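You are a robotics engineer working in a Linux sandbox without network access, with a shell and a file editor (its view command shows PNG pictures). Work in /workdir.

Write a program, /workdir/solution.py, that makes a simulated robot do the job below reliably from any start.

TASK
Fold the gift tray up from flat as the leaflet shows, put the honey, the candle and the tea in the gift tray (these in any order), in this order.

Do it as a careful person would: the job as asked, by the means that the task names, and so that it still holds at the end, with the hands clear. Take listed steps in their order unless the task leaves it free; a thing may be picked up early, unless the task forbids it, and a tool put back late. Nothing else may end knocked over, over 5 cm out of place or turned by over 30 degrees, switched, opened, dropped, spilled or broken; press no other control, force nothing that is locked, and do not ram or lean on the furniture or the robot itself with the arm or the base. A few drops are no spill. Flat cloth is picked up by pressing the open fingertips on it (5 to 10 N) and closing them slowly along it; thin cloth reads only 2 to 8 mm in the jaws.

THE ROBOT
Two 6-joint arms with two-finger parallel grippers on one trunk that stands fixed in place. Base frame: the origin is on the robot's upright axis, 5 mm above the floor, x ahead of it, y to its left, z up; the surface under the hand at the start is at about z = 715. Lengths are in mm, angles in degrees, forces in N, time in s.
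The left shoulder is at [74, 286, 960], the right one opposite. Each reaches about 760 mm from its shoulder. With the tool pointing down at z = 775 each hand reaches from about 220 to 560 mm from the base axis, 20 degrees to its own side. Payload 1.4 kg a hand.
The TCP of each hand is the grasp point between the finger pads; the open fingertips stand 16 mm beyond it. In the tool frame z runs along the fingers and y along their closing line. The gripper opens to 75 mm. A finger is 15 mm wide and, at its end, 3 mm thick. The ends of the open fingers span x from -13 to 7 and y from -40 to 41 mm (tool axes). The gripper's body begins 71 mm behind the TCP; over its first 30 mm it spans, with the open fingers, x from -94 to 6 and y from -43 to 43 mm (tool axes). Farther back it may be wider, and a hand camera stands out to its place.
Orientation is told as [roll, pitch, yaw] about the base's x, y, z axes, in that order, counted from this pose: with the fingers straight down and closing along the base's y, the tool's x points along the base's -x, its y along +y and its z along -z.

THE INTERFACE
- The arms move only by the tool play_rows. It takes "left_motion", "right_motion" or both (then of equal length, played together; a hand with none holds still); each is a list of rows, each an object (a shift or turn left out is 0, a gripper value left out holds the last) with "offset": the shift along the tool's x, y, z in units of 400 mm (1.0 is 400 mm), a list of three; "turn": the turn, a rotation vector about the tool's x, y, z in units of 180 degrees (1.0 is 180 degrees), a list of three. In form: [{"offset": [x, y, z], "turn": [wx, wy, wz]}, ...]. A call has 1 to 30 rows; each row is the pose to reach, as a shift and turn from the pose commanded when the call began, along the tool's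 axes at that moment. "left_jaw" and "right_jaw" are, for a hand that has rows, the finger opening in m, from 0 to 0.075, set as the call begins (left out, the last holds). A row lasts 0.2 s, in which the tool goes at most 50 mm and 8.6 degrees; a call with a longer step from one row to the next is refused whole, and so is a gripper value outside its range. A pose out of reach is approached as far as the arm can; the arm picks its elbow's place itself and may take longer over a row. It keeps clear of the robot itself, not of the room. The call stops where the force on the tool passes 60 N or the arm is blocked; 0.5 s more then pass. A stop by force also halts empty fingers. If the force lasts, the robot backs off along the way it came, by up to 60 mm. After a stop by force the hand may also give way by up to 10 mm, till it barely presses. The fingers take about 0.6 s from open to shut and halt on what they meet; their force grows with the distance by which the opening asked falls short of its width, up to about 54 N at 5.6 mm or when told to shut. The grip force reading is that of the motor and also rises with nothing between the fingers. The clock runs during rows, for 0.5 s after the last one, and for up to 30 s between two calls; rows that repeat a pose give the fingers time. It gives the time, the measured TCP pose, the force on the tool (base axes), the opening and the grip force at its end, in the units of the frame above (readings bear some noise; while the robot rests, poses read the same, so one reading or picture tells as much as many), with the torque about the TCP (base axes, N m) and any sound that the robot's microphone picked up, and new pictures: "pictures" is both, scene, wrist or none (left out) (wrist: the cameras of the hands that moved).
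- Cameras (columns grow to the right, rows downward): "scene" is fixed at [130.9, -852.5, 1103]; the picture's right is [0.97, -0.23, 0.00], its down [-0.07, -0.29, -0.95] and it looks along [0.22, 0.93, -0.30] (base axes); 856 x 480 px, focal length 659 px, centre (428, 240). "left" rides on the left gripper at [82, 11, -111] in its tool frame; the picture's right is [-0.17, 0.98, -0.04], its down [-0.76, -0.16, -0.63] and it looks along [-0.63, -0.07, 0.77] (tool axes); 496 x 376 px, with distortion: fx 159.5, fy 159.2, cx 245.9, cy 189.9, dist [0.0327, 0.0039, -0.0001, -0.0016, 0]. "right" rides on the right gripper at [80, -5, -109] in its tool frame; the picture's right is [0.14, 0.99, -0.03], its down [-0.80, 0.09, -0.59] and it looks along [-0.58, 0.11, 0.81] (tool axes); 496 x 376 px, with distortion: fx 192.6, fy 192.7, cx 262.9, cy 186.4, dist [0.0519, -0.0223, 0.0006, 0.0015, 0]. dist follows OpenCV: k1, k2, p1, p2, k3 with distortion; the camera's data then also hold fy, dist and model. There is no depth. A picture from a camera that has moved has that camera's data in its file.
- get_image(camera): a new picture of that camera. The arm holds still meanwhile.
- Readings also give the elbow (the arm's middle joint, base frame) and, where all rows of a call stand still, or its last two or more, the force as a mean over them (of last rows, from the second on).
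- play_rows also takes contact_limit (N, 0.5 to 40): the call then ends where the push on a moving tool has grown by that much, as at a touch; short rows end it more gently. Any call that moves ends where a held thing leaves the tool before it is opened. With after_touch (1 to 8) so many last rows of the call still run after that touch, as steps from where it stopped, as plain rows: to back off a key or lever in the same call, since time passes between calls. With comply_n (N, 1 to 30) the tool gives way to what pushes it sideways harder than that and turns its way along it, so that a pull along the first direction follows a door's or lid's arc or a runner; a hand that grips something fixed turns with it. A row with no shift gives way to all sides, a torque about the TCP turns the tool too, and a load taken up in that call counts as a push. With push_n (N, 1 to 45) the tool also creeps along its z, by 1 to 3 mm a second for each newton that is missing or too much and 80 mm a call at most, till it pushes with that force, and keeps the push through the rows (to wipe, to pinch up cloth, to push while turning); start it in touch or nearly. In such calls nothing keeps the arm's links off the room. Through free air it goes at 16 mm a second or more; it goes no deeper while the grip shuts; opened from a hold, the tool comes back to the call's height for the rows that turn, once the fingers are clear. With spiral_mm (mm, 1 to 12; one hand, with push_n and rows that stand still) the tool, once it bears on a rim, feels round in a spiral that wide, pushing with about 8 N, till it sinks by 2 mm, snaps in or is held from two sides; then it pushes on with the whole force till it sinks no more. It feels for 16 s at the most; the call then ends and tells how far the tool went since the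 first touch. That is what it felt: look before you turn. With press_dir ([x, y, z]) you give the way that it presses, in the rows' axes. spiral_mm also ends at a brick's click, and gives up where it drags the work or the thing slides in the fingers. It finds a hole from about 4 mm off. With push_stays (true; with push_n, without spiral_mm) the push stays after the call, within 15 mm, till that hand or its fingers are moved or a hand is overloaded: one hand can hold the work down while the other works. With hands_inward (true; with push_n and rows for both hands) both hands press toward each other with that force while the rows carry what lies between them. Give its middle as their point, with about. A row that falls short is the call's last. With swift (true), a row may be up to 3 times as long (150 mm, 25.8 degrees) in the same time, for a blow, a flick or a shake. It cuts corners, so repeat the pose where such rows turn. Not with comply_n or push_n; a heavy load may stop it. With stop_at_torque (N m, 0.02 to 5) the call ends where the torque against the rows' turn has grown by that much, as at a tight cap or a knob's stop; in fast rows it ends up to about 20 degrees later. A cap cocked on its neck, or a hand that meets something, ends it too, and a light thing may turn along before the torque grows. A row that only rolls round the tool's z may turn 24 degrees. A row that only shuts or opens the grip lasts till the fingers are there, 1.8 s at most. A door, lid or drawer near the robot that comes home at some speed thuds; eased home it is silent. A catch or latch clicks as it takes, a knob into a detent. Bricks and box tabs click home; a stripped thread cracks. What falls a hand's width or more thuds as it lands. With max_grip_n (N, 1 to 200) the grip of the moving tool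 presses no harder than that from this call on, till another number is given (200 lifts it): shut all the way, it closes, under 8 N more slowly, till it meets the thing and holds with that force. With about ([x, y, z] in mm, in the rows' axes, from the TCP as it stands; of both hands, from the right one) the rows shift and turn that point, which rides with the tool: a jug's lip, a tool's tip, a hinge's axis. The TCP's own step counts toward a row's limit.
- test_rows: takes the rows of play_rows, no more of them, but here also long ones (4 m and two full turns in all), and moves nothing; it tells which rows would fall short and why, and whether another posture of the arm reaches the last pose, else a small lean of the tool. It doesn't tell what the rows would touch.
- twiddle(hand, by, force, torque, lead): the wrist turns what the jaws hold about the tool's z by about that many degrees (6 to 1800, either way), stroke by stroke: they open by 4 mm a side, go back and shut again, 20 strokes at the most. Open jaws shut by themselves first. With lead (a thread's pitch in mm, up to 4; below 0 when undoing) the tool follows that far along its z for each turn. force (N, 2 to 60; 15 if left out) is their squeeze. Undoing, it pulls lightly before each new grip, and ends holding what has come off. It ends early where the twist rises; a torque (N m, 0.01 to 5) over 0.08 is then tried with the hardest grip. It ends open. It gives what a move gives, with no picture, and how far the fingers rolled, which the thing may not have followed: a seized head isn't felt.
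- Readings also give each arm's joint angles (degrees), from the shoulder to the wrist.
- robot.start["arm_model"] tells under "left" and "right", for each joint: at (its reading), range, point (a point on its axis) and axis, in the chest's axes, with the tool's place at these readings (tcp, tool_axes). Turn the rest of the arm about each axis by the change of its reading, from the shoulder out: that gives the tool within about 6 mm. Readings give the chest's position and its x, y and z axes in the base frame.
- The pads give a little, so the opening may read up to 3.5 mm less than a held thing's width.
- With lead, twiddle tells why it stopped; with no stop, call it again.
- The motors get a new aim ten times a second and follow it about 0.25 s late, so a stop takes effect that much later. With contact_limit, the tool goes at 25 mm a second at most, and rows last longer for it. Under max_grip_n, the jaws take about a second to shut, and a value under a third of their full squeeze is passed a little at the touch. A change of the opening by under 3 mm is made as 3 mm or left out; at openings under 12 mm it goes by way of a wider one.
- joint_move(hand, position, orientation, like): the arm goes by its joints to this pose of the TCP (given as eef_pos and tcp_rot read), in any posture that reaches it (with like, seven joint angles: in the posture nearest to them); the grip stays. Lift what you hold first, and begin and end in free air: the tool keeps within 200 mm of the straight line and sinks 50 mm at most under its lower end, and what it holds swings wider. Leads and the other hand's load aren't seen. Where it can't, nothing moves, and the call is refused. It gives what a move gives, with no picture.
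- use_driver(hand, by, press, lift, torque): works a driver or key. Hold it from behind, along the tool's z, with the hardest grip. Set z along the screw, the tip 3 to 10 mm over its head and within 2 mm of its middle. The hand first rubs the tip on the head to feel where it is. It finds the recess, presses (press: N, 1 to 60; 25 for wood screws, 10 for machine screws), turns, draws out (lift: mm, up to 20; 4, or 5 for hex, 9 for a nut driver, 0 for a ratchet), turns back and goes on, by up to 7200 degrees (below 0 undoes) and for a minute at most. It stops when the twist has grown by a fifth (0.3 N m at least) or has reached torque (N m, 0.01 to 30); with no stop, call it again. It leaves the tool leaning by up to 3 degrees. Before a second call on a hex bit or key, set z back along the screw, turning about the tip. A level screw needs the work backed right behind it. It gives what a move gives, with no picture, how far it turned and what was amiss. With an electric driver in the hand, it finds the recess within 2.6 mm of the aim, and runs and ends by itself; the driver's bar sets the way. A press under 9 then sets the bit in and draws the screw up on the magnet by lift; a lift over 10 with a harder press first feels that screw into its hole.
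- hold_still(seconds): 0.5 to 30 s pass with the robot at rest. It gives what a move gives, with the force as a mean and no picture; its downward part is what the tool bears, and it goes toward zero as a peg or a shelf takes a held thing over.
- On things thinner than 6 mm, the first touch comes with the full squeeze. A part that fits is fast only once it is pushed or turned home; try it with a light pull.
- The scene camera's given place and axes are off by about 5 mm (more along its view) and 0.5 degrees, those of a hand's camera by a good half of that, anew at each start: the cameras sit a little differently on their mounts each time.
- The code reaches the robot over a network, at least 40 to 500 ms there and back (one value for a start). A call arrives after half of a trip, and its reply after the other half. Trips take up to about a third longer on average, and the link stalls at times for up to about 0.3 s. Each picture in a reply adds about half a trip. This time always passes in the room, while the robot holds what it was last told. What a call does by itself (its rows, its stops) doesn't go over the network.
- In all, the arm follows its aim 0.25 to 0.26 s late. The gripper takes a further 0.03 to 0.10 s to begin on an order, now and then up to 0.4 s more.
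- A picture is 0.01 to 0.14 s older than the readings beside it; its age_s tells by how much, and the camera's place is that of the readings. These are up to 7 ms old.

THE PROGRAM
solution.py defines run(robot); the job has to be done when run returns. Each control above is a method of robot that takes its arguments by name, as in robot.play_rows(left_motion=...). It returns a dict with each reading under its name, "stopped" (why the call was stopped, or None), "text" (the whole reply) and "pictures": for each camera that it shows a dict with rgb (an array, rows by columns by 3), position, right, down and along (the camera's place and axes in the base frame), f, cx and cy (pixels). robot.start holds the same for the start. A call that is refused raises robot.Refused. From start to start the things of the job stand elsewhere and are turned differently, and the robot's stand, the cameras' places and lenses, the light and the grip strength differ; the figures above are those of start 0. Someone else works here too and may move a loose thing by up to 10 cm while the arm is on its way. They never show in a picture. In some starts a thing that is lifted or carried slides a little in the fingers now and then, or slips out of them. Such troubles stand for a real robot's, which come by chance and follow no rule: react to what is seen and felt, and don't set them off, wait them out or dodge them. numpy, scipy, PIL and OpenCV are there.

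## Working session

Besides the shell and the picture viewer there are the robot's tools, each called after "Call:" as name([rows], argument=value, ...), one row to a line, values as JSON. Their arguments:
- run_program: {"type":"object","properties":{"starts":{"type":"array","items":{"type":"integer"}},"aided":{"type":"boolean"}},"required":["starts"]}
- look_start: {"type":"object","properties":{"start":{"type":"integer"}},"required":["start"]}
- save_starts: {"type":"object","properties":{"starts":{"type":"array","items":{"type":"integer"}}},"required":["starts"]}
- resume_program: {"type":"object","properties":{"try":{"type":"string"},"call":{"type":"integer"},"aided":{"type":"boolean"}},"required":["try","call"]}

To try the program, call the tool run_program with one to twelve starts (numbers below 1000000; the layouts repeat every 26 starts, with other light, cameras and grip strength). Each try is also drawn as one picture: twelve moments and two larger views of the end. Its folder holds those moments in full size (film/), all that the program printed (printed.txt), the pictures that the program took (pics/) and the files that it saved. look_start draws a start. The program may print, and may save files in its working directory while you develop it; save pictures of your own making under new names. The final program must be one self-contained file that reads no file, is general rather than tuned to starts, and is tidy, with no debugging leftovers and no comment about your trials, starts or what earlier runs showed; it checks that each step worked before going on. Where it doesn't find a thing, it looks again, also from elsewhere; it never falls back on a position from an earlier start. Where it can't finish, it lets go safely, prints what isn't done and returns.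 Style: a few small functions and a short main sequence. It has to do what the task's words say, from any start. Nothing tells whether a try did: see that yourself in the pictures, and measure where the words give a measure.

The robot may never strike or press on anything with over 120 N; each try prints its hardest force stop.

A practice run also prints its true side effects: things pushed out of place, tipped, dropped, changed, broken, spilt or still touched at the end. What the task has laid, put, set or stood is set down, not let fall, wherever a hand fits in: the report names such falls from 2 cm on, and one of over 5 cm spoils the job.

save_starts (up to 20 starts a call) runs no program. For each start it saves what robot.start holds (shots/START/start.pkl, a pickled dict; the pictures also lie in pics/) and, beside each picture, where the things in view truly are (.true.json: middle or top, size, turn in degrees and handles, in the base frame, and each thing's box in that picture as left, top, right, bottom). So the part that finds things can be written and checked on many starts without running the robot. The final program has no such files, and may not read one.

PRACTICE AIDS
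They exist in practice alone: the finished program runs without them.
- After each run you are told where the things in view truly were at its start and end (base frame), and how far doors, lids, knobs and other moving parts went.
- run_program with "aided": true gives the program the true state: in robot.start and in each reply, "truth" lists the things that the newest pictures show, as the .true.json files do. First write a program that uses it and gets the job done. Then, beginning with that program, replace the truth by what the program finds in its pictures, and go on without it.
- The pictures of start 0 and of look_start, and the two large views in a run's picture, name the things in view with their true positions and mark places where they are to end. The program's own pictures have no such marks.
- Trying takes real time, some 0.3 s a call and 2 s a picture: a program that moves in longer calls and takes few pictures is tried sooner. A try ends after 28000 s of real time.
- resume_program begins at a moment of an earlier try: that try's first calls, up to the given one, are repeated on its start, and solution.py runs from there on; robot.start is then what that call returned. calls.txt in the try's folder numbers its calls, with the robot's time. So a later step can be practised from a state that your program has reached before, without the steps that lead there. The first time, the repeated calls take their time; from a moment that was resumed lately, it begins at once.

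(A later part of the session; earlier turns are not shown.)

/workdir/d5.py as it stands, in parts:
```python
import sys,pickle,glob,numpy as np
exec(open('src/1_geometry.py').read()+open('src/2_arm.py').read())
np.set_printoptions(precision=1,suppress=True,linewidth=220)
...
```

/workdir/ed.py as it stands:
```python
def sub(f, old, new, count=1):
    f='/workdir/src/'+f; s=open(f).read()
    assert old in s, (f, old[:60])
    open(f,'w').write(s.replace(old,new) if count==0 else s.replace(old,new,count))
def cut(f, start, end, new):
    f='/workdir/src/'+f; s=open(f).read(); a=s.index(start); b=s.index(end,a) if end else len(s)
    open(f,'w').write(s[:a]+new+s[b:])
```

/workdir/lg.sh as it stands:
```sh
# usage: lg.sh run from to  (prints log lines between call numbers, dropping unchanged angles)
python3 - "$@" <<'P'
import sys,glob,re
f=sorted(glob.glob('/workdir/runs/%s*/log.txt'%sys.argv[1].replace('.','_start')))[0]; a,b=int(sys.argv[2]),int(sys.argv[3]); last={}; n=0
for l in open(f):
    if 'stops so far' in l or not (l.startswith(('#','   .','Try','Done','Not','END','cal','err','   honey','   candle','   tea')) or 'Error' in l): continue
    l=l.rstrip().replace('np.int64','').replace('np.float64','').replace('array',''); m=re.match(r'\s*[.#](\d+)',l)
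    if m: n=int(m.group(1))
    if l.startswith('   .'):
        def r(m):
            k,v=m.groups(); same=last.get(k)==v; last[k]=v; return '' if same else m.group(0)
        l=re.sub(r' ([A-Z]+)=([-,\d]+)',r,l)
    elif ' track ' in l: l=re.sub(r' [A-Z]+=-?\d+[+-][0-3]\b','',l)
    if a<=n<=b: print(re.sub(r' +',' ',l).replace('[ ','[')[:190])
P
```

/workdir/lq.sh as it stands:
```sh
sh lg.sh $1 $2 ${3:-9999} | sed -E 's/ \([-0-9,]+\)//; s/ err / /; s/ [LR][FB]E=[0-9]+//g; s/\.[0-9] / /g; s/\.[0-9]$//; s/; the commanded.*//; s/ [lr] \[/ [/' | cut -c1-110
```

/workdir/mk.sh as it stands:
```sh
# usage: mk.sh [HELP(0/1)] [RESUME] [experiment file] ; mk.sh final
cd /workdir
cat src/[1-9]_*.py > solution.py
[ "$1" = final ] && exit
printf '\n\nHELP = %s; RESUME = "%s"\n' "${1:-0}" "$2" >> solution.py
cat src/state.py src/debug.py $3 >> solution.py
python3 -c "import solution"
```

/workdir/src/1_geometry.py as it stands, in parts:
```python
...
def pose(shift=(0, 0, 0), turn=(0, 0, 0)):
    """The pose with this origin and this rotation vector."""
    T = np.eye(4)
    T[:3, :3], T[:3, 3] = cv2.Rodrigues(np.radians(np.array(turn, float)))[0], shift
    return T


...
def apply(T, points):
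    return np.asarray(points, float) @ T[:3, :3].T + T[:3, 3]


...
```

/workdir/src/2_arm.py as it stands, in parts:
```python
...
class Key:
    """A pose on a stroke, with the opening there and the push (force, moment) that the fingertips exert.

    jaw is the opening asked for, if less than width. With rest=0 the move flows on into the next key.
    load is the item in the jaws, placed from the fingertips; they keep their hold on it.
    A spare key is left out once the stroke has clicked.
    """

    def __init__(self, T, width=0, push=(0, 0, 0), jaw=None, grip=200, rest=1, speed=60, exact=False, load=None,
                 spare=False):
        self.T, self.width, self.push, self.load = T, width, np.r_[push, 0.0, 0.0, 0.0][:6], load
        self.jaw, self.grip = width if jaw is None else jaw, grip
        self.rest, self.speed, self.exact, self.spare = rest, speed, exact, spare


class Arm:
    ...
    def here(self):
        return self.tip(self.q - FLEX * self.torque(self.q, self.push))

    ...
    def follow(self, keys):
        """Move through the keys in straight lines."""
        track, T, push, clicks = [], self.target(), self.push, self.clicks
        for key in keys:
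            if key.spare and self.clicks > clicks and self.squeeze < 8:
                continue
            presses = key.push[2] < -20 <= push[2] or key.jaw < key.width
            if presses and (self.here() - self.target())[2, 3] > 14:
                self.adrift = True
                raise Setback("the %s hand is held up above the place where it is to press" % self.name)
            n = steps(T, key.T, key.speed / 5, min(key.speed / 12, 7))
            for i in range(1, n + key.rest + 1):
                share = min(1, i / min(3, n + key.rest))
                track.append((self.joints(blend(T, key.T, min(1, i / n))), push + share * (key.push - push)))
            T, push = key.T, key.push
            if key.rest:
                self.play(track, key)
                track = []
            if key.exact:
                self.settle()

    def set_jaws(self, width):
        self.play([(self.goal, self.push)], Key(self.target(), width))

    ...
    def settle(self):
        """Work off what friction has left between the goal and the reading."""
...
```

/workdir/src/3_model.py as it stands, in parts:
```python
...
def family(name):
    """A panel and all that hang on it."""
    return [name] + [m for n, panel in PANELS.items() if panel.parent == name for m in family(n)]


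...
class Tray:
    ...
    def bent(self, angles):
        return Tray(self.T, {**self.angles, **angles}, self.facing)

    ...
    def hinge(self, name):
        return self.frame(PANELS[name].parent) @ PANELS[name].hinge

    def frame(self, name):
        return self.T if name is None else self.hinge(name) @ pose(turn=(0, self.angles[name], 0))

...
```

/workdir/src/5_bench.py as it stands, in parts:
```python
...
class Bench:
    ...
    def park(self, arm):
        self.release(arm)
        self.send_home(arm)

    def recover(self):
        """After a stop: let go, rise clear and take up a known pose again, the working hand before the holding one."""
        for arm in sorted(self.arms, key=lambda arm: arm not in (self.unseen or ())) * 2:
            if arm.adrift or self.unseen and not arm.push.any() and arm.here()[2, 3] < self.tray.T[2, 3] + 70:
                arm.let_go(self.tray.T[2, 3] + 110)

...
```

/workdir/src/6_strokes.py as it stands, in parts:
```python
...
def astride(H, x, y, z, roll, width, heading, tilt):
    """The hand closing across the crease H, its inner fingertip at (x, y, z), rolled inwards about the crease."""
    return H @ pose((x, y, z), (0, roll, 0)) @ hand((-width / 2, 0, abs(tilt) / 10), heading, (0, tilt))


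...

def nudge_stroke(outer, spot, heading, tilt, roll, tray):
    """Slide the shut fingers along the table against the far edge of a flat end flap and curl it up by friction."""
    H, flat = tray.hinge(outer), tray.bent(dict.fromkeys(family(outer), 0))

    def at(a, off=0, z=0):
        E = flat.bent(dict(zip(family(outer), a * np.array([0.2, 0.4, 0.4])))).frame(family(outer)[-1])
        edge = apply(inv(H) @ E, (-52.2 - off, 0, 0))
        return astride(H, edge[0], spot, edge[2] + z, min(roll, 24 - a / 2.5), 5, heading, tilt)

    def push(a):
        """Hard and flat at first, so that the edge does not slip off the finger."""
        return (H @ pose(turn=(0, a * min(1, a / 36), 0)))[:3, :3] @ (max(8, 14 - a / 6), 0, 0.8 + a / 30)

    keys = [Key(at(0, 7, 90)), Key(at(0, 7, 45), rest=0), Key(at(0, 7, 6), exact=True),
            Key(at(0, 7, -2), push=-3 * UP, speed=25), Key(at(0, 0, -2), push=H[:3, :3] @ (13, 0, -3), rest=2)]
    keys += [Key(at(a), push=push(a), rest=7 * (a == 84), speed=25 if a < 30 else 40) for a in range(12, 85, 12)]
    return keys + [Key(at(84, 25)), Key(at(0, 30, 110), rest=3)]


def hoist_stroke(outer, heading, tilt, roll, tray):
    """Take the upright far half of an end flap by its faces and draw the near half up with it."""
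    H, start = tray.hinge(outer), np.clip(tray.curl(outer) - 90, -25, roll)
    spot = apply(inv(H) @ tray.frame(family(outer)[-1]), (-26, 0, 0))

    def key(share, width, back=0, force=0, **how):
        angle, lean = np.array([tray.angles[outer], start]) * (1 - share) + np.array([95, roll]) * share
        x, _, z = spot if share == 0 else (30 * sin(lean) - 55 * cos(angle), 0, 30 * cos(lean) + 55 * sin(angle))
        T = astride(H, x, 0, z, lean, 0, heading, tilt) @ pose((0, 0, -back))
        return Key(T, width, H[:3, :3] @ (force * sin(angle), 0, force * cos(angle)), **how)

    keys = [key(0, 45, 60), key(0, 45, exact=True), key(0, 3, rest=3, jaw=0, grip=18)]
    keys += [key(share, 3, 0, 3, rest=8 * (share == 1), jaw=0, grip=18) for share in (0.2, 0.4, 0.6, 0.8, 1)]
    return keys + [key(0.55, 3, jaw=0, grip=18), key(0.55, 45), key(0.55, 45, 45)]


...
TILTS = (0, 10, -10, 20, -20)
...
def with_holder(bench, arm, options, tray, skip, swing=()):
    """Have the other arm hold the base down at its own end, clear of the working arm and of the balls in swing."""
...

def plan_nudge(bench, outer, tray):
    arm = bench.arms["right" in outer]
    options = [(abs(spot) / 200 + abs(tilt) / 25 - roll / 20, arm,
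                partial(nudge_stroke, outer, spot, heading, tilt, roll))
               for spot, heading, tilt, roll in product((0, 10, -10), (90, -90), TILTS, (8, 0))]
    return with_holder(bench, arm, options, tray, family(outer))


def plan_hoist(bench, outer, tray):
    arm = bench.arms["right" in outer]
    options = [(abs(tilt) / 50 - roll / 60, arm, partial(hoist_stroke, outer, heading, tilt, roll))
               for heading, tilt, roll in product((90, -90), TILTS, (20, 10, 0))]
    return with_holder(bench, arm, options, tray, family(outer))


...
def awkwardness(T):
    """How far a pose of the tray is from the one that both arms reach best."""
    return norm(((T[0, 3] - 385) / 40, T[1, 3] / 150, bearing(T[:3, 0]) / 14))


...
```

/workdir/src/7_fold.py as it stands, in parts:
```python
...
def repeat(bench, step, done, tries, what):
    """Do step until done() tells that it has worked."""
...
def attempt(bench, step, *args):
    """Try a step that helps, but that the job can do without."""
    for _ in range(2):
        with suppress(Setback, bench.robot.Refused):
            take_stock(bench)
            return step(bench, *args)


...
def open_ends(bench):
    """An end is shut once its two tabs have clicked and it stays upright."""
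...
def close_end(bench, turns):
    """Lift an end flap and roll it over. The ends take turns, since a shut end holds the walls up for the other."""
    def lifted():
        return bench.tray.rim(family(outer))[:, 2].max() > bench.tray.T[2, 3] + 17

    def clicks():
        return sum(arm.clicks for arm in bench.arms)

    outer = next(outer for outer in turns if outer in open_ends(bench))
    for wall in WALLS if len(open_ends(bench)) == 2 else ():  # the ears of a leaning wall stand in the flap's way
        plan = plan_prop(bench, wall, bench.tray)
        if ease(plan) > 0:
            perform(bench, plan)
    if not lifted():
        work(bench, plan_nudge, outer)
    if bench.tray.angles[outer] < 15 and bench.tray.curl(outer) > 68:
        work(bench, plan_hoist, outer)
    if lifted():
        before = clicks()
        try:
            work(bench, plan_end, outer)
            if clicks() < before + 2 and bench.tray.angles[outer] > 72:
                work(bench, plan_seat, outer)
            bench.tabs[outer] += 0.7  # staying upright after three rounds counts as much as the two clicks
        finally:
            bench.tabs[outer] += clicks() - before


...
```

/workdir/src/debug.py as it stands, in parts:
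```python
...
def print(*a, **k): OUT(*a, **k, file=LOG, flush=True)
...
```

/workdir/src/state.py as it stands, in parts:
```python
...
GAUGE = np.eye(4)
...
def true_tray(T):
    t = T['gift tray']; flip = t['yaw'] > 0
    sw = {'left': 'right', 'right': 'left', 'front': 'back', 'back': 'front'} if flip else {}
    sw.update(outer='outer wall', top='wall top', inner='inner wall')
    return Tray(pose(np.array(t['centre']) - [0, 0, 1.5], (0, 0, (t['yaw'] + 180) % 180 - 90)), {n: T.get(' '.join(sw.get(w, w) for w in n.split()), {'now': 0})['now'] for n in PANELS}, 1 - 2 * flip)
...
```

```bash
cd /workdir && PYTHONPATH=. python3 - <<'E'
from ed import *
cut('6_strokes.py','def nudge_stroke','def hoist_stroke','''def nudge_stroke(outer, spot, heading, tilt, roll, tray):
    """Slide the shut fingers along the table against the far edge of a flat end flap and curl it up by friction.

    A first small lift leaves the edge just off the table, so that the fingers get a deeper bite for the second.
    """
    H, flat = tray.hinge(outer), tray.bent(dict.fromkeys(family(outer), 0))

    def key(a, off=0, z=0, inward=0, up=0, **how):
        E = flat.bent(dict(zip(family(outer), a * np.array([0.2, 0.4, 0.4])))).frame(family(outer)[-1])
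        edge = apply(inv(H) @ E, (-52.2 - off, 0, 0))
        push = (H @ pose(turn=(0, a * min(1, a / 36), 0)))[:3, :3] @ (inward, 0, up)
        return Key(astride(H, edge[0], spot, edge[2] + z, min(roll, 12 - a / 4), 5, heading, tilt), push=push, **how)

    keys = [key(0, 9, 90), key(0, 9, 45, rest=0), key(0, 9, 6, exact=True), key(0, 9, -2, 0, -3, speed=25),
            key(0, 0, -2, 12.5, -7, rest=3, feels=True), key(0, 0, 5.5, 6.5, 0.3, speed=25),
            key(0, 7, 5.5, speed=25, rest=0), key(0, 7, -2, 0, -3, speed=25), key(0, 0, -2, 10.5, -4, speed=10, rest=0)]
    keys += [key(a, 0, 0, max(8, 11 - a / 12), 0.8 + a / 30, rest=7 * (a == 84), speed=25 if a < 30 else 40)
             for a in range(12, 85, 12)]
    return keys + [key(84, 25), key(0, 30, 110, rest=3)]


''')
cut('6_strokes.py','def plan_nudge','def plan_hoist','''def plan_nudge(bench, outer, tray):
    arm, variants = bench.arms["right" in outer], product((0, 10, -10), (1, -1), (88, 82, 95), TILTS, (12, 6, 0))
    options = [(abs(spot) / 200 + abs(heading - 88) / 200 + abs(tilt) / 30 - roll / 25, arm,
                partial(nudge_stroke, outer, spot, side * heading, tilt, roll))
               for spot, side, heading, tilt, roll in variants]
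    return with_holder(bench, arm, options, tray, family(outer))


''')
sub('2_arm.py','''    A spare key is left out once the stroke has clicked.
''','''    A spare key is left out once the stroke has clicked. The keys after one that feels shift with where it touched.
''')
sub('2_arm.py','spare=False):','spare=False, feels=False):')
sub('2_arm.py','self.rest, self.speed, self.exact, self.spare = rest, speed, exact, spare','self.rest, self.speed, self.exact, self.spare, self.feels = rest, speed, exact, spare, feels')
sub('2_arm.py','''            if key.exact:
                self.settle()
''','''            if key.exact:
                self.settle()
            for later in keys[keys.index(key) + 1:] if key.feels else ():
                later.T = pose(np.clip((self.here() - T)[:3, 3], (-12, -12, -6), (12, 12, 4))) @ later.T
''')
sub('7_fold.py','''    outer = next(outer for outer in turns if outer in open_ends(bench))
''','''    outer = next(outer for outer in turns if outer in open_ends(bench))
    if awkwardness(bench.tray.T) > 2.5:
        attempt(bench, centre)
''')
E
cat > dev/exp_n6.py <<'E'
def experiment(b):
    t = true_tray(b.robot.truth); t.T = GAUGE @ t.T; b.tray = t
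    for a in b.arms: a.adrift = True
    b.things['honey'].T[1, 3] += 16
    b.recover()
    for a in b.arms: b.park(a)
    turns = cycle(list(b.tabs))
    try: repeat(b, partial(close_end, b, turns), lambda: not open_ends(b), 3, "close both ends")
    except GivenUp as e: print('Not done', e)
E
sh mk.sh 0 141_start89/s452 dev/exp_n6.py; cat src/[1-9]*.py | awk 'length>120'; python3 - <<'E'
import pickle
d,n,t=pickle.load(open('/workdir/runs/141_start89/s452.pkl','rb')); print(d['things']['honey']['T'][:3,3], t['honey']['centre'])
E
```

```text
[507.3609482  112.35103217 756.24566843] [519.0, 111.0, 752.0]
```

Call:
resume_program(try="140_start89", call=445, aided=true)

```text
start 89: the program ran to its end; ended at 1398 s after 194 calls; force stops 0; side effects: gift is still touched; picture: runs/150_start89/film.png
truly, at the start (base frame, mm): gift tray middle [396.0, -99.0, 726.0], turned 83.0 degrees; honey middle [519.0, 111.0, 752.0], turned -177.0 degrees; gift tray inside top [392.0, -99.0, 727.0], turned 83.0 degrees; candle middle [243.0, -296.0, 762.0], turned -177.0 degrees; tea middle [332.0, -399.0, 760.0], turned 147.0 degrees; gift tray left back ear middle [289.0, -217.0, 726.0], turned to 0.0 degrees (shut 90.0, open 0.0); gift tray right back ear middle [320.0, 40.0, 726.0], turned to 0.0 degrees (shut 90.0, open 0.0); gift tray left wall top middle [377.0, -258.0, 726.0], turned to 0.0 degrees (shut 90.0, open 0.0); gift tray left outer wall middle [380.0, -228.0, 726.0], turned to 0.0 degrees (shut 90.0, open 0.0); gift tray left inner wall middle [373.0, -287.0, 726.0], turned to 0.0 degrees (shut 90.0, open 0.0); gift tray right outer wall middle [411.0, 30.0, 726.0], turned to 0.0 degrees (shut 90.0, open 0.0); gift tray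 right wall top middle [415.0, 59.0, 726.0], turned to 0.0 degrees (shut 90.0, open 0.0); gift tray back wall middle [303.0, -88.0, 726.0], turned to 0.0 degrees (shut 90.0, open 0.0); gift tray right inner wall middle [418.0, 89.0, 726.0], turned to 0.0 degrees (shut 90.0, open 0.0); gift tray left front ear middle [471.0, -239.0, 726.0], turned to 0.0 degrees (shut 90.0, open 0.0); gift tray front wall middle [488.0, -110.0, 726.0], turned to 0.0 degrees (shut 90.0, open 0.0)
truly, at the end (base frame, mm): gift tray middle [345.0, -18.0, 726.0], turned 90.0 degrees; honey middle [519.0, 127.0, 752.0], turned 157.0 degrees; gift tray inside top [341.0, -18.0, 727.0], turned 90.0 degrees; candle middle [243.0, -296.0, 762.0], turned -177.0 degrees; tea middle [332.0, -399.0, 760.0], turned 147.0 degrees; gift tray right inner wall middle [345.0, 79.0, 753.0], turned to 97.0 degrees (shut 90.0, open 0.0); gift tray right outer wall middle [345.0, 86.0, 752.0], turned to 89.5 degrees (shut 90.0, open 0.0); gift tray right wall top middle [345.0, 83.0, 779.0], turned to 82.1 degrees (shut 90.0, open 0.0); gift tray right back ear middle [308.0, 82.0, 751.0], turned to 89.6 degrees (shut 90.0, open 0.0); gift tray front wall middle [412.0, -17.0, 752.0], turned to 89.3 degrees (shut 90.0, open 0.0); gift tray left wall top middle [346.0, -118.0, 779.0], turned to 82.0 degrees (shut 90.0, open 0.0); gift tray back wall middle [279.0, -18.0, 752.0], turned to 89.4 degrees (shut 90.0, open 0.0); gift tray left inner wall middle [346.0, -114.0, 753.0], turned to 97.2 degrees (shut 90.0, open 0.0); gift tray left outer wall middle [346.0, -121.0, 752.0], turned to 89.5 degrees (shut 90.0, open 0.0); gift tray left back ear middle [308.0, -118.0, 751.0], turned to 89.6 degrees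 (shut 90.0, open 0.0); gift tray left front ear middle [383.0, -118.0, 751.0], turned to 89.6 degrees (shut 90.0, open 0.0)
truly, parts that move: gift tray left back ear turns from 90 (shut) to 0 (open) degrees: 0 at the start, 0 to 90.1 on the way, 89.6 at the end; gift tray right back ear turns from 90 (shut) to 0 (open) degrees: 0 at the start, 0 to 96.3 on the way, 89.6 at the end; gift tray left wall top turns from 90 (shut) to 0 (open) degrees: 0 at the start, -0.1 to 99.8 on the way, 82 at the end; gift tray left outer wall turns from 90 (shut) to 0 (open) degrees: 0 at the start, 0 to 90.5 on the way, 89.5 at the end; gift tray left inner wall turns from 90 (shut) to 0 (open) degrees: 0 at the start, -0.3 to 110.8 on the way, 97.2 at the end; gift tray right outer wall turns from 90 (shut) to 0 (open) degrees: 0 at the start, 0 to 91 on the way, 89.5 at the end; gift tray right wall top turns from 90 (shut) to 0 (open) degrees: 0 at the start, 0 to 99.2 on the way, 82.1 at the end; gift tray back wall turns from 90 (shut) to 0 (open) degrees: 0 at the start, 0 to 91 on the way, 89.4 at the end
END calls 646 time 1396.7 cpu 15
```

```bash
cd /workdir; sh lq.sh 150.89 0 9999 | awk '/PLAN/{p=0} /nudge/{p=1} p||/PLAN|TEXT|Try|Not/' | cut -c1-100; sh lq.sh 150.89 0 9999 | grep track | tail -2
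```

```text
#464 t1052 PLAN 1 l prop_stroke ['front wall', 0, -90, 0]
#483 t1083 PLAN 1 l prop_stroke ['back wall', 0, 90, 0]
#502 t1114 PLAN 1 r hold_stroke [] + 1 l nudge_stroke ['left outer', 0, 88, 0, 12]
 .503 [-46 366 201] [-2 0 -1] F [4 1 0] w 50 g 0
 .504 [0 -62 92] [0 0 -1] F [-2 -3 1] w 0 g 44
#505 track d[2 -0. 1.5] 0 tilt0
 .506 [0 -62 92] [0 0 -1] F [-2 -2 0] w 0 g 45
 .507 [-3 -63 8] [-2 -1 -2] F [0 1 2] w 0 g 44
 .508 [-1 -63 9] [-1 -1 -1] F [-2 -2 2] w 0 g 44
 .509 [-1 -63 8] [-1 -1 -2] F [3 2 -1] w 0 g 44
 .510 [-2 -65 8] [-2 -3 -2] F [3 3 -2] w 0 g 44
 .511 [-2 -64 1] [-1 -1 0] F [0 0 2] w 0 g 44
 .512 [-1 -63 1] [-1 -1 0] F [0 1 8] w 0 g 44
 .513 [-2 -62 2] [-2 0 1] F [0 0 36] w 0 g 44
 .514 [-2 -60 2] [-2 2 1] F [0 -3 36] w 0 g 44
 .515 [0 227 91] [0 0 -1] F [-3 2 1] w 0 g 42
#516 track d[-6 -2 0.5] 0 tilt0
 .517 [-2 227 89] [-2 0 -3] F [3 -1 -1] w 0 g 42
 .518 [-2 229 7] [-2 2 -1] F [-1 -1 2] w 0 g 42
 .519 [-2 227 7] [-2 0 -1] F [-3 2 1] w 0 g 42
 .520 [0 227 9] [0 0 1] F [0 2 0] w 0 g 42
 .521 [-3 228 -4] [-3 1 -4] F [-1 0 6] w 0 g 42
 .522 [0 214 -4] [0 -4 -4] F [-2 15 8] w 0 g 42
 .523 [-1 213 2] [-1 0 -2] F [0 6 -2] w 0 g 42 LT=1 LI=1
 .524 [0 221 -4] [0 1 0] F [-1 -1 7] w 0 g 42
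 .525 [3 156 60] [3 -6 -9] F [1 1 -1] w 0 g 42 LO=8 LT=69 LI=12
 .526 [0 166 94] [0 1 0] F [-1 1 -2] w 0 g 42 LT=35
 .527 [-1 245 107] [-1 2 -1] F [-2 1 0] w 0 g 42
#528 track d[-5 0 0.7] 0 tilt0
#528 t1169 STEP left outer
#528 t1169 PLAN 0 r hold_stroke [] + 1 l end_stroke ['left outer', 90, 0, 42]
#567 TEXT heard: click, click
#574 t1252 PLAN 1 l hold_stroke [] + 1 r nudge_stroke ['right outer', 0, -88, 0, 12]
 .575 [-48 372 202] [-2 0 -1] F [2 0 1] w 0 g 44
 .576 [25 -54 5] [0 -1 0] F [-1 0 -2] w 0 g 44
 .577 [28 -54 97] [4 0 2] F [-1 0 -2] w 0 g 44
 .578 [-49 -319 202] [-2 -1 0] F [0 1 -3] w 0 g 44
 .579 [1 60 93] [1 -2 0] F [-2 3 1] w 0 g 45
#580 track d[-0 -2 1.9] 0 tilt0 LT=82+8 LI=97-7
 .581 [-2 64 92] [-2 2 -1] F [-3 3 0] w 0 g 45
 .582 [-1 65 8] [-1 3 -2] F [0 -1 0] w 0 g 45
 .583 [-1 65 8] [-1 3 -2] F [-3 3 1] w 0 g 45
 .584 [-1 61 10] [-1 -1 0] F [-1 3 1] w 0 g 45
 .585 [0 60 1] [0 -2 0] F [0 -1 1] w 0 g 45
 .586 [-1 59 0] [-1 -3 -1] F [1 0 6] w 0 g 45
 .587 [-2 56 -2] [-2 -6 -3] F [2 -3 34] w 0 g 45
 .588 [-2 56 -2] [-2 -6 -3] F [0 2 32] w 0 g 45
 .589 [-2 -227 90] [-2 0 -2] F [0 0 1] w 0 g 44
#590 track d[-1 2 -0.7] 0 tilt0 LT=82+8 LI=97-7
 .591 [1 -227 91] [1 0 -1] F [-2 -1 1] w 0 g 44
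 .592 [-3 -227 7] [-3 0 -1] F [0 -1 1] w 0 g 44
 .593 [0 -227 7] [0 0 -1] F [-2 -1 0] w 0 g 44
 .594 [-3 -227 0] [-3 0 0] F [1 0 6] w 0 g 44
 .595 [-1 -217 0] [-1 1 0] F [-1 -13 10] w 0 g 44
 .596 [-2 -216 6] [-1 1 -2] F [-1 -5 -2] w 0 g 44 RO=1 RT=1 RI=1
 .597 [-2 -224 0] [-1 0 0] F [1 2 9] w 0 g 44
 .598 [-2 -160 64] [-1 6 -9] F [1 -3 -2] w 0 g 44 BW=88 RO=10 RT=62 RI=13
 .599 [0 -169 98] [1 0 0] F [0 0 -1] w 0 g 44 RT=30
 .600 [-2 -248 111] [-1 -1 -1] F [0 0 -2] w 0 g 44
#601 track d[0. -1 -1. ] -0 tilt0 LT=82+8 LI=97-7
#601 t1314 STEP right outer
#601 t1314 PLAN 0 l hold_stroke [] + 0 r end_stroke ['right outer', -90, 0, 35]
#639 TEXT heard: click, click
#615 track d[-1 -0 2.2] 1 tilt0 LT=82+8 LI=97-7
#646 track d[1 -1 2.1] 1 tilt0 LT=82+8 LI=97-7-5 RO=89+9 RT=82+8 RI=97-97
```

```bash
cd /workdir && sh mk.sh final && python3 -c "import solution" && awk 'length>120' solution.py; wc -l solution.py; cp -r src src_bak_1215
```

```text
1755 solution.py
```

Call:
run_program(starts=[91,92,93,94,95,96,97,98,99,100])

```text
start 91: the program ran to its end; ended at 2551 s after 1447 calls; force stops 4, the hardest at 68 N; side effects: none; picture: runs/151_start91/film.png
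truly, at the start (base frame, mm): gift tray middle [333.0, -120.0, 723.0], turned -105.0 degrees; honey middle [413.0, 233.0, 752.0], turned 98.0 degrees; gift tray inside top [337.0, -121.0, 724.0], turned -105.0 degrees; candle middle [504.0, -275.0, 755.0], turned 85.0 degrees; tea middle [456.0, -394.0, 760.0], turned -35.0 degrees; gift tray left front ear middle [277.0, 28.0, 723.0], turned to 0.0 degrees (shut 90.0, open 0.0); gift tray right wall top middle [293.0, -275.0, 723.0], turned to 0.0 degrees (shut 90.0, open 0.0); gift tray right inner wall middle [285.0, -303.0, 723.0], turned to 0.0 degrees (shut 90.0, open 0.0); gift tray right outer wall middle [300.0, -246.0, 723.0], turned to 0.0 degrees (shut 90.0, open 0.0); gift tray right back ear middle [389.0, -269.0, 723.0], turned to 0.0 degrees (shut 90.0, open 0.0); gift tray left outer wall middle [366.0, 6.0, 723.0], turned to 0.0 degrees (shut 90.0, open 0.0); gift tray left wall top middle [373.0, 35.0, 723.0], turned to 0.0 degrees (shut 90.0, open 0.0); gift tray front wall middle [243.0, -97.0, 723.0], turned to 0.0 degrees (shut 90.0, open 0.0); gift tray left inner wall middle [381.0, 63.0, 723.0], turned to 0.0 degrees (shut 90.0, open 0.0); gift tray right front ear middle [211.0, -222.0, 723.0], turned to 0.0 degrees (shut 90.0, open 0.0); gift tray back wall middle [423.0, -144.0, 723.0], turned to 0.0 degrees (shut 90.0, open 0.0)
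truly, at the end (base frame, mm): gift tray middle [376.0, -113.0, 723.0], turned -90.0 degrees; honey middle [413.0, 233.0, 752.0], turned 98.0 degrees; gift tray inside top [380.0, -113.0, 724.0], turned -90.0 degrees; candle middle [504.0, -277.0, 755.0], turned 85.0 degrees; tea middle [456.0, -394.0, 760.0], turned -35.0 degrees; gift tray right wall top middle [375.0, -213.0, 776.0], turned to 83.9 degrees (shut 90.0, open 0.0); gift tray right outer wall middle [375.0, -216.0, 749.0], turned to 89.5 degrees (shut 90.0, open 0.0); gift tray right inner wall middle [375.0, -209.0, 750.0], turned to 95.2 degrees (shut 90.0, open 0.0); gift tray front wall middle [310.0, -112.0, 749.0], turned to 90.2 degrees (shut 90.0, open 0.0); gift tray back wall middle [443.0, -113.0, 749.0], turned to 89.7 degrees (shut 90.0, open 0.0); gift tray left wall top middle [377.0, 23.0, 768.0], turned to 41.9 degrees (shut 90.0, open 0.0); gift tray left inner wall middle [377.0, -3.0, 775.0], turned to 78.5 degrees (shut 90.0, open 0.0); gift tray left front ear middle [340.0, -11.0, 748.0], turned to 87.5 degrees (shut 90.0, open 0.0); gift tray left outer wall middle [377.0, 7.0, 744.0], turned to 52.1 degrees (shut 90.0, open 0.0); gift tray left back ear middle [414.0, -12.0, 748.0], turned to 87.1 degrees (shut 90.0, open 0.0)
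truly, parts that move: gift tray left front ear turns from 90 (shut) to 0 (open) degrees: 0 at the start, -33.2 to 152.4 on the way, 87.5 at the end; gift tray right wall top turns from 90 (shut) to 0 (open) degrees: 0 at the start, 0 to 99.6 on the way, 83.9 at the end; gift tray right inner wall turns from 90 (shut) to 0 (open) degrees: 0 at the start, -0.5 to 109.5 on the way, 95.2 at the end; gift tray right outer wall turns from 90 (shut) to 0 (open) degrees: 0 at the start, 0 to 90.6 on the way, 89.5 at the end; gift tray right back ear turns from 90 (shut) to 0 (open) degrees: 0 at the start, -46.3 to 156.6 on the way, 89.6 at the end; gift tray left outer wall turns from 90 (shut) to 0 (open) degrees: 0 at the start, 0 to 90.7 on the way, 52.1 at the end; gift tray left wall top turns from 90 (shut) to 0 (open) degrees: 0 at the start, -0.2 to 98.8 on the way, 41.9 at the end; gift tray front wall turns from 90 (shut) to 0 (open) degrees: 0 at the start, 0 to 148 on the way, 90.2 at the end
Trying again to fold the front wall: stopped in row 1 (right hand): the arm was blocked (hand on something outside); the commanded pose is now the measured one
Trying again to close both ends: stopped in row 2 (right hand): the force on the tool passed its limit at 68 N (the readings are from after the stop); the commanded pose is now the measured one
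Trying again to close both ends: stopped in row 2 (right hand): the force on the tool passed its limit at 60 N (the readings are from after the stop); the commanded pose is now the measured one
Trying again to close both ends: stopped in row 2 (right hand): the force on the tool passed its limit at 68 N (the readings are from after the stop); the commanded pose is now the measured one
Trying again to close both ends: the left hand is held up above the place where it is to press
Trying again to close both ends: stopped in row 1 (right hand): the force on the tool passed its limit at 60 N (the readings are from after the stop); the commanded pose is now the measured one
Not done: could not close both ends; the steps after it are left undone.

start 92: the program ran to its end; ended at 1519 s after 691 calls; force stops 0; side effects: none; picture: runs/151_start92/film.png
truly, at the start (base frame, mm): gift tray middle [387.0, -151.0, 727.0], turned 85.0 degrees; honey middle [442.0, 185.0, 754.0], turned -27.0 degrees; gift tray inside top [383.0, -151.0, 729.0], turned 85.0 degrees; candle middle [536.0, -353.0, 763.0], turned 55.0 degrees; tea middle [269.0, -373.0, 766.0], turned -88.0 degrees; gift tray right back ear middle [306.0, -14.0, 727.0], turned to 0.0 degrees (shut 90.0, open 0.0); gift tray right outer wall middle [398.0, -22.0, 727.0], turned to 0.0 degrees (shut 90.0, open 0.0); gift tray right wall top middle [400.0, 8.0, 727.0], turned to 0.0 degrees (shut 90.0, open 0.0); gift tray back wall middle [294.0, -143.0, 727.0], turned to 0.0 degrees (shut 90.0, open 0.0); gift tray right inner wall middle [403.0, 37.0, 727.0], turned to 0.0 degrees (shut 90.0, open 0.0); gift tray left back ear middle [285.0, -272.0, 727.0], turned to 0.0 degrees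 (shut 90.0, open 0.0); gift tray left outer wall middle [376.0, -281.0, 727.0], turned to 0.0 degrees (shut 90.0, open 0.0); gift tray left wall top middle [373.0, -310.0, 727.0], turned to 0.0 degrees (shut 90.0, open 0.0); gift tray left inner wall middle [371.0, -340.0, 727.0], turned to 0.0 degrees (shut 90.0, open 0.0); gift tray right front ear middle [489.0, -30.0, 727.0], turned to 0.0 degrees (shut 90.0, open 0.0); gift tray left front ear middle [467.0, -288.0, 727.0], turned to 0.0 degrees (shut 90.0, open 0.0)
truly, at the end (base frame, mm): gift tray middle [388.0, -18.0, 727.0], turned 89.0 degrees; honey middle [364.0, 36.0, 757.0], turned -106.0 degrees; gift tray inside top [384.0, -18.0, 729.0], turned 89.0 degrees; candle middle [360.0, -71.0, 766.0], turned 10.0 degrees; tea middle [406.0, -26.0, 769.0], turned -76.0 degrees; gift tray left wall top middle [386.0, -118.0, 780.0], turned to 91.3 degrees (shut 90.0, open 0.0); gift tray right wall top middle [390.0, 83.0, 780.0], turned to 90.4 degrees (shut 90.0, open 0.0); gift tray left outer wall middle [386.0, -121.0, 754.0], turned to 89.5 degrees (shut 90.0, open 0.0); gift tray left inner wall middle [386.0, -114.0, 754.0], turned to 87.9 degrees (shut 90.0, open 0.0); gift tray right outer wall middle [390.0, 86.0, 754.0], turned to 89.5 degrees (shut 90.0, open 0.0); gift tray right inner wall middle [390.0, 79.0, 754.0], turned to 88.8 degrees (shut 90.0, open 0.0); gift tray back wall middle [321.0, -16.0, 754.0], turned to 89.6 degrees (shut 90.0, open 0.0); gift tray front wall middle [455.0, -19.0, 754.0], turned to 89.4 degrees (shut 90.0, open 0.0)
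truly, parts that move: gift tray right back ear turns from 90 (shut) to 0 (open) degrees: 0 at the start, -70.3 to 154 on the way, 89.6 at the end; gift tray right outer wall turns from 90 (shut) to 0 (open) degrees: 0 at the start, 0 to 90.5 on the way, 89.5 at the end; gift tray right wall top turns from 90 (shut) to 0 (open) degrees: 0 at the start, 0 to 99.1 on the way, 90.4 at the end; gift tray back wall turns from 90 (shut) to 0 (open) degrees: 0 at the start, 0 to 158.4 on the way, 89.6 at the end; gift tray right inner wall turns from 90 (shut) to 0 (open) degrees: 0 at the start, 0 to 119.1 on the way, 88.8 at the end; gift tray left back ear turns from 90 (shut) to 0 (open) degrees: 0 at the start, -70.3 to 154.1 on the way, 89.6 at the end; gift tray left outer wall turns from 90 (shut) to 0 (open) degrees: 0 at the start, 0 to 90.5 on the way, 89.5 at the end; gift tray left wall top turns from 90 (shut) to 0 (open) degrees: 0 at the start, 0 to 100 on the way, 91.3 at the end
Done: the tray is folded and the honey, the candle and the tea are in it.

start 93: the program ran to its end; ended at 1250 s after 718 calls; force stops 0; side effects: none; picture: runs/151_start93/film.png
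truly, at the start (base frame, mm): gift tray middle [394.0, 14.0, 712.0], turned 54.0 degrees; honey middle [486.0, 307.0, 742.0], turned 12.0 degrees; gift tray inside top [391.0, 17.0, 714.0], turned 54.0 degrees; candle middle [384.0, -331.0, 744.0], turned 59.0 degrees; tea middle [428.0, -244.0, 746.0], turned 23.0 degrees; gift tray left front ear middle [391.0, -145.0, 712.0], turned to 0.0 degrees (shut 90.0, open 0.0); gift tray left inner wall middle [282.0, -138.0, 712.0], turned to 0.0 degrees (shut 90.0, open 0.0); gift tray left wall top middle [299.0, -115.0, 712.0], turned to 0.0 degrees (shut 90.0, open 0.0); gift tray left outer wall middle [317.0, -91.0, 712.0], turned to 0.0 degrees (shut 90.0, open 0.0); gift tray back wall middle [319.0, 69.0, 712.0], turned to 0.0 degrees (shut 90.0, open 0.0); gift tray left back ear middle [243.0, -36.0, 712.0], turned to 0.0 degrees (shut 90.0, open 0.0); gift tray right back ear middle [396.0, 173.0, 712.0], turned to 0.0 degrees (shut 90.0, open 0.0); gift tray front wall middle [469.0, -41.0, 712.0], turned to 0.0 degrees (shut 90.0, open 0.0); gift tray right outer wall middle [471.0, 119.0, 712.0], turned to 0.0 degrees (shut 90.0, open 0.0); gift tray right wall top middle [488.0, 143.0, 712.0], turned to 0.0 degrees (shut 90.0, open 0.0); gift tray right inner wall middle [506.0, 167.0, 712.0], turned to 0.0 degrees (shut 90.0, open 0.0)
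truly, at the end (base frame, mm): gift tray middle [375.0, 61.0, 712.0], turned 87.0 degrees; honey middle [349.0, 117.0, 745.0], turned -160.0 degrees; gift tray inside top [371.0, 61.0, 714.0], turned 87.0 degrees; candle middle [347.0, 10.0, 747.0], turned -144.0 degrees; tea middle [392.0, 60.0, 749.0], turned 87.0 degrees; gift tray right wall top middle [381.0, 161.0, 765.0], turned to 90.9 degrees (shut 90.0, open 0.0); gift tray right back ear middle [344.0, 163.0, 738.0], turned to 89.6 degrees (shut 90.0, open 0.0); gift tray right outer wall middle [381.0, 164.0, 739.0], turned to 89.5 degrees (shut 90.0, open 0.0); gift tray right inner wall middle [381.0, 157.0, 739.0], turned to 88.4 degrees (shut 90.0, open 0.0); gift tray back wall middle [308.0, 65.0, 739.0], turned to 89.4 degrees (shut 90.0, open 0.0); gift tray front wall middle [442.0, 57.0, 739.0], turned to 89.4 degrees (shut 90.0, open 0.0); gift tray left wall top middle [369.0, -39.0, 765.0], turned to 89.6 degrees (shut 90.0, open 0.0); gift tray left back ear middle [332.0, -37.0, 738.0], turned to 89.6 degrees (shut 90.0, open 0.0); gift tray left outer wall middle [369.0, -43.0, 739.0], turned to 89.5 degrees (shut 90.0, open 0.0); gift tray left inner wall middle [369.0, -35.0, 739.0], turned to 89.6 degrees (shut 90.0, open 0.0)
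truly, parts that move: gift tray left front ear turns from 90 (shut) to 0 (open) degrees: 0 at the start, -61.6 to 154.4 on the way, 89.6 at the end; gift tray left inner wall turns from 90 (shut) to 0 (open) degrees: 0 at the start, -0.4 to 119.5 on the way, 89.6 at the end; gift tray left wall top turns from 90 (shut) to 0 (open) degrees: 0 at the start, 0 to 99.9 on the way, 89.6 at the end; gift tray left outer wall turns from 90 (shut) to 0 (open) degrees: 0 at the start, 0 to 90.6 on the way, 89.5 at the end; gift tray back wall turns from 90 (shut) to 0 (open) degrees: 0 at the start, 0 to 155.4 on the way, 89.4 at the end; gift tray left back ear turns from 90 (shut) to 0 (open) degrees: 0 at the start, -60.9 to 152 on the way, 89.6 at the end; gift tray right back ear turns from 90 (shut) to 0 (open) degrees: 0 at the start, -60.9 to 154.7 on the way, 89.6 at the end; gift tray front wall turns from 90 (shut) to 0 (open) degrees: 0 at the start, 0 to 155.7 on the way, 89.4 at the end
Done: the tray is folded and the honey, the candle and the tea are in it.

start 94: the program ran to its end; ended at 1254 s after 707 calls; force stops 0; side effects: none; picture: runs/151_start94/film.png
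truly, at the start (base frame, mm): gift tray middle [337.0, -103.0, 728.0], turned -85.0 degrees; honey middle [380.0, 262.0, 756.0], turned 107.0 degrees; gift tray inside top [341.0, -102.0, 730.0], turned -85.0 degrees; candle middle [380.0, -372.0, 762.0], turned -67.0 degrees; tea middle [417.0, -445.0, 762.0], turned -172.0 degrees; gift tray left front ear middle [234.0, 18.0, 728.0], turned to 0.0 degrees (shut 90.0, open 0.0); gift tray left outer wall middle [325.0, 27.0, 728.0], turned to 0.0 degrees (shut 90.0, open 0.0); gift tray left wall top middle [322.0, 56.0, 728.0], turned to 0.0 degrees (shut 90.0, open 0.0); gift tray left inner wall middle [320.0, 86.0, 728.0], turned to 0.0 degrees (shut 90.0, open 0.0); gift tray front wall middle [244.0, -111.0, 728.0], turned to 0.0 degrees (shut 90.0, open 0.0); gift tray left back ear middle [417.0, 35.0, 728.0], turned to 0.0 degrees (shut 90.0, open 0.0); gift tray back wall middle [430.0, -94.0, 728.0], turned to 0.0 degrees (shut 90.0, open 0.0); gift tray right front ear middle [258.0, -240.0, 728.0], turned to 0.0 degrees (shut 90.0, open 0.0); gift tray right outer wall middle [349.0, -232.0, 728.0], turned to 0.0 degrees (shut 90.0, open 0.0); gift tray right wall top middle [352.0, -262.0, 728.0], turned to 0.0 degrees (shut 90.0, open 0.0); gift tray right back ear middle [440.0, -223.0, 728.0], turned to 0.0 degrees (shut 90.0, open 0.0)
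truly, at the end (base frame, mm): gift tray middle [384.0, -67.0, 728.0], turned -94.0 degrees; honey middle [362.0, -14.0, 759.0], turned -17.0 degrees; gift tray inside top [388.0, -67.0, 730.0], turned -94.0 degrees; candle middle [352.0, -123.0, 765.0], turned -125.0 degrees; tea middle [406.0, -79.0, 765.0], turned 176.0 degrees; gift tray right wall top middle [378.0, -167.0, 781.0], turned to 90.8 degrees (shut 90.0, open 0.0); gift tray right front ear middle [341.0, -164.0, 754.0], turned to 89.6 degrees (shut 90.0, open 0.0); gift tray right outer wall middle [377.0, -170.0, 755.0], turned to 89.5 degrees (shut 90.0, open 0.0); gift tray right inner wall middle [378.0, -163.0, 755.0], turned to 88.4 degrees (shut 90.0, open 0.0); gift tray front wall middle [318.0, -63.0, 755.0], turned to 89.4 degrees (shut 90.0, open 0.0); gift tray left wall top middle [391.0, 33.0, 782.0], turned to 89.7 degrees (shut 90.0, open 0.0); gift tray left front ear middle [354.0, 35.0, 754.0], turned to 89.6 degrees (shut 90.0, open 0.0); gift tray left outer wall middle [391.0, 36.0, 755.0], turned to 89.5 degrees (shut 90.0, open 0.0); gift tray left inner wall middle [391.0, 29.0, 755.0], turned to 89.5 degrees (shut 90.0, open 0.0); gift tray back wall middle [451.0, -72.0, 755.0], turned to 89.4 degrees (shut 90.0, open 0.0)
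truly, parts that move: gift tray left front ear turns from 90 (shut) to 0 (open) degrees: 0 at the start, -52.8 to 156 on the way, 89.6 at the end; gift tray left outer wall turns from 90 (shut) to 0 (open) degrees: 0 at the start, 0 to 90.6 on the way, 89.5 at the end; gift tray left wall top turns from 90 (shut) to 0 (open) degrees: 0 at the start, 0 to 99.6 on the way, 89.7 at the end; gift tray left inner wall turns from 90 (shut) to 0 (open) degrees: 0 at the start, -0.2 to 120.2 on the way, 89.5 at the end; gift tray front wall turns from 90 (shut) to 0 (open) degrees: 0 at the start, 0 to 153 on the way, 89.4 at the end; gift tray left back ear turns from 90 (shut) to 0 (open) degrees: 0 at the start, -50 to 147.6 on the way, 89.6 at the end; gift tray back wall turns from 90 (shut) to 0 (open) degrees: 0 at the start, 0 to 152.3 on the way, 89.4 at the end; gift tray right front ear turns from 90 (shut) to 0 (open) degrees: 0 at the start, -52.8 to 152.7 on the way, 89.6 at the end
Done: the tray is folded and the honey, the candle and the tea are in it.

start 95: the program ran to its end; ended at 1334 s after 695 calls; force stops 0; side effects: none; picture: runs/151_start95/film.png
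truly, at the start (base frame, mm): gift tray middle [377.0, 188.0, 724.0], turned -54.0 degrees; honey middle [223.0, 453.0, 752.0], turned 21.0 degrees; gift tray inside top [380.0, 190.0, 726.0], turned -54.0 degrees; candle middle [595.0, -94.0, 757.0], turned -149.0 degrees; tea middle [495.0, -114.0, 762.0], turned 68.0 degrees; gift tray left outer wall middle [300.0, 292.0, 724.0], turned to 0.0 degrees (shut 90.0, open 0.0); gift tray left wall top middle [282.0, 317.0, 724.0], turned to 0.0 degrees (shut 90.0, open 0.0); gift tray left back ear middle [374.0, 346.0, 724.0], turned to 0.0 degrees (shut 90.0, open 0.0); gift tray left inner wall middle [265.0, 340.0, 724.0], turned to 0.0 degrees (shut 90.0, open 0.0); gift tray left front ear middle [226.0, 238.0, 724.0], turned to 0.0 degrees (shut 90.0, open 0.0); gift tray back wall middle [452.0, 243.0, 724.0], turned to 0.0 degrees (shut 90.0, open 0.0); gift tray front wall middle [302.0, 133.0, 724.0], turned to 0.0 degrees (shut 90.0, open 0.0); leaflet middle [609.0, 229.0, 843.0], turned -63.0 degrees; gift tray right outer wall middle [454.0, 83.0, 724.0], turned to 0.0 degrees (shut 90.0, open 0.0); gift tray right back ear middle [527.0, 137.0, 724.0], turned to 0.0 degrees (shut 90.0, open 0.0); gift tray right front ear middle [379.0, 29.0, 724.0], turned to 0.0 degrees (shut 90.0, open 0.0)
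truly, at the end (base frame, mm): gift tray middle [373.0, 161.0, 724.0], turned -79.0 degrees; honey middle [400.0, 159.0, 755.0], turned 73.0 degrees; gift tray inside top [377.0, 162.0, 726.0], turned -79.0 degrees; candle middle [350.0, 225.0, 760.0], turned -74.0 degrees; tea middle [358.0, 100.0, 765.0], turned 11.0 degrees; gift tray left wall top middle [353.0, 259.0, 777.0], turned to 89.0 degrees (shut 90.0, open 0.0); gift tray left outer wall middle [352.0, 262.0, 751.0], turned to 89.5 degrees (shut 90.0, open 0.0); gift tray left inner wall middle [354.0, 255.0, 751.0], turned to 90.3 degrees (shut 90.0, open 0.0); gift tray front wall middle [308.0, 147.0, 751.0], turned to 89.8 degrees (shut 90.0, open 0.0); gift tray back wall middle [438.0, 174.0, 751.0], turned to 89.4 degrees (shut 90.0, open 0.0); gift tray right wall top middle [393.0, 63.0, 777.0], turned to 89.2 degrees (shut 90.0, open 0.0); gift tray right inner wall middle [392.0, 66.0, 751.0], turned to 90.0 degrees (shut 90.0, open 0.0); gift tray right front ear middle [357.0, 55.0, 750.0], turned to 89.6 degrees (shut 90.0, open 0.0); gift tray right outer wall middle [394.0, 59.0, 751.0], turned to 89.5 degrees (shut 90.0, open 0.0); leaflet middle [668.0, 259.0, 843.0], turned -68.0 degrees
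truly, parts that move: gift tray left outer wall turns from 90 (shut) to 0 (open) degrees: 0 at the start, 0 to 90.5 on the way, 89.5 at the end; gift tray left wall top turns from 90 (shut) to 0 (open) degrees: 0 at the start, 0 to 99.9 on the way, 89 at the end; gift tray left back ear turns from 90 (shut) to 0 (open) degrees: 0 at the start, -22 to 152.1 on the way, 89.6 at the end; gift tray left inner wall turns from 90 (shut) to 0 (open) degrees: 0 at the start, -0.2 to 120.3 on the way, 90.3 at the end; gift tray left front ear turns from 90 (shut) to 0 (open) degrees: 0 at the start, -72.3 to 156.2 on the way, 89.6 at the end; gift tray back wall turns from 90 (shut) to 0 (open) degrees: 0 at the start, 0 to 144.1 on the way, 89.4 at the end; gift tray front wall turns from 90 (shut) to 0 (open) degrees: 0 at the start, 0 to 159 on the way, 89.8 at the end; gift tray right outer wall turns from 90 (shut) to 0 (open) degrees: 0 at the start, 0 to 90.5 on the way, 89.5 at the end
Done: the tray is folded and the honey, the candle and the tea are in it.

start 96: the program ran to its end; ended at 1399 s after 701 calls; force stops 0; side effects: none; picture: runs/151_start96/film.png
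truly, at the start (base frame, mm): gift tray middle [455.0, -126.0, 722.0], turned -123.0 degrees; honey middle [360.0, 30.0, 750.0], turned -93.0 degrees; gift tray inside top [458.0, -128.0, 724.0], turned -123.0 degrees; candle middle [347.0, -490.0, 754.0], turned 158.0 degrees; tea middle [337.0, -407.0, 760.0], turned 174.0 degrees; gift tray right inner wall middle [352.0, -285.0, 722.0], turned to 0.0 degrees (shut 90.0, open 0.0); gift tray right wall top middle [368.0, -260.0, 722.0], turned to 0.0 degrees (shut 90.0, open 0.0); gift tray right outer wall middle [384.0, -235.0, 722.0], turned to 0.0 degrees (shut 90.0, open 0.0); gift tray right front ear middle [307.0, -185.0, 722.0], turned to 0.0 degrees (shut 90.0, open 0.0); gift tray right back ear middle [462.0, -284.0, 722.0], turned to 0.0 degrees (shut 90.0, open 0.0); gift tray left front ear middle [448.0, 33.0, 722.0], turned to 0.0 degrees (shut 90.0, open 0.0); gift tray front wall middle [376.0, -75.0, 722.0], turned to 0.0 degrees (shut 90.0, open 0.0); gift tray back wall middle [533.0, -176.0, 722.0], turned to 0.0 degrees (shut 90.0, open 0.0); gift tray left inner wall middle [557.0, 33.0, 722.0], turned to 0.0 degrees (shut 90.0, open 0.0)
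truly, at the end (base frame, mm): gift tray middle [395.0, -119.0, 722.0], turned -90.0 degrees; honey middle [311.0, 45.0, 750.0], turned -86.0 degrees; candle middle [367.0, -71.0, 757.0], turned -161.0 degrees; tea middle [366.0, -162.0, 763.0], turned -90.0 degrees; gift tray right wall top middle [395.0, -220.0, 775.0], turned to 93.6 degrees (shut 90.0, open 0.0); gift tray right outer wall middle [395.0, -223.0, 749.0], turned to 89.5 degrees (shut 90.0, open 0.0); gift tray right inner wall middle [395.0, -216.0, 749.0], turned to 85.6 degrees (shut 90.0, open 0.0); gift tray front wall middle [328.0, -119.0, 749.0], turned to 89.4 degrees (shut 90.0, open 0.0); gift tray back wall middle [461.0, -119.0, 749.0], turned to 89.9 degrees (shut 90.0, open 0.0); gift tray left wall top middle [395.0, -19.0, 775.0], turned to 93.7 degrees (shut 90.0, open 0.0); gift tray left inner wall middle [395.0, -23.0, 749.0], turned to 85.6 degrees (shut 90.0, open 0.0); gift tray left outer wall middle [395.0, -16.0, 749.0], turned to 89.5 degrees (shut 90.0, open 0.0)
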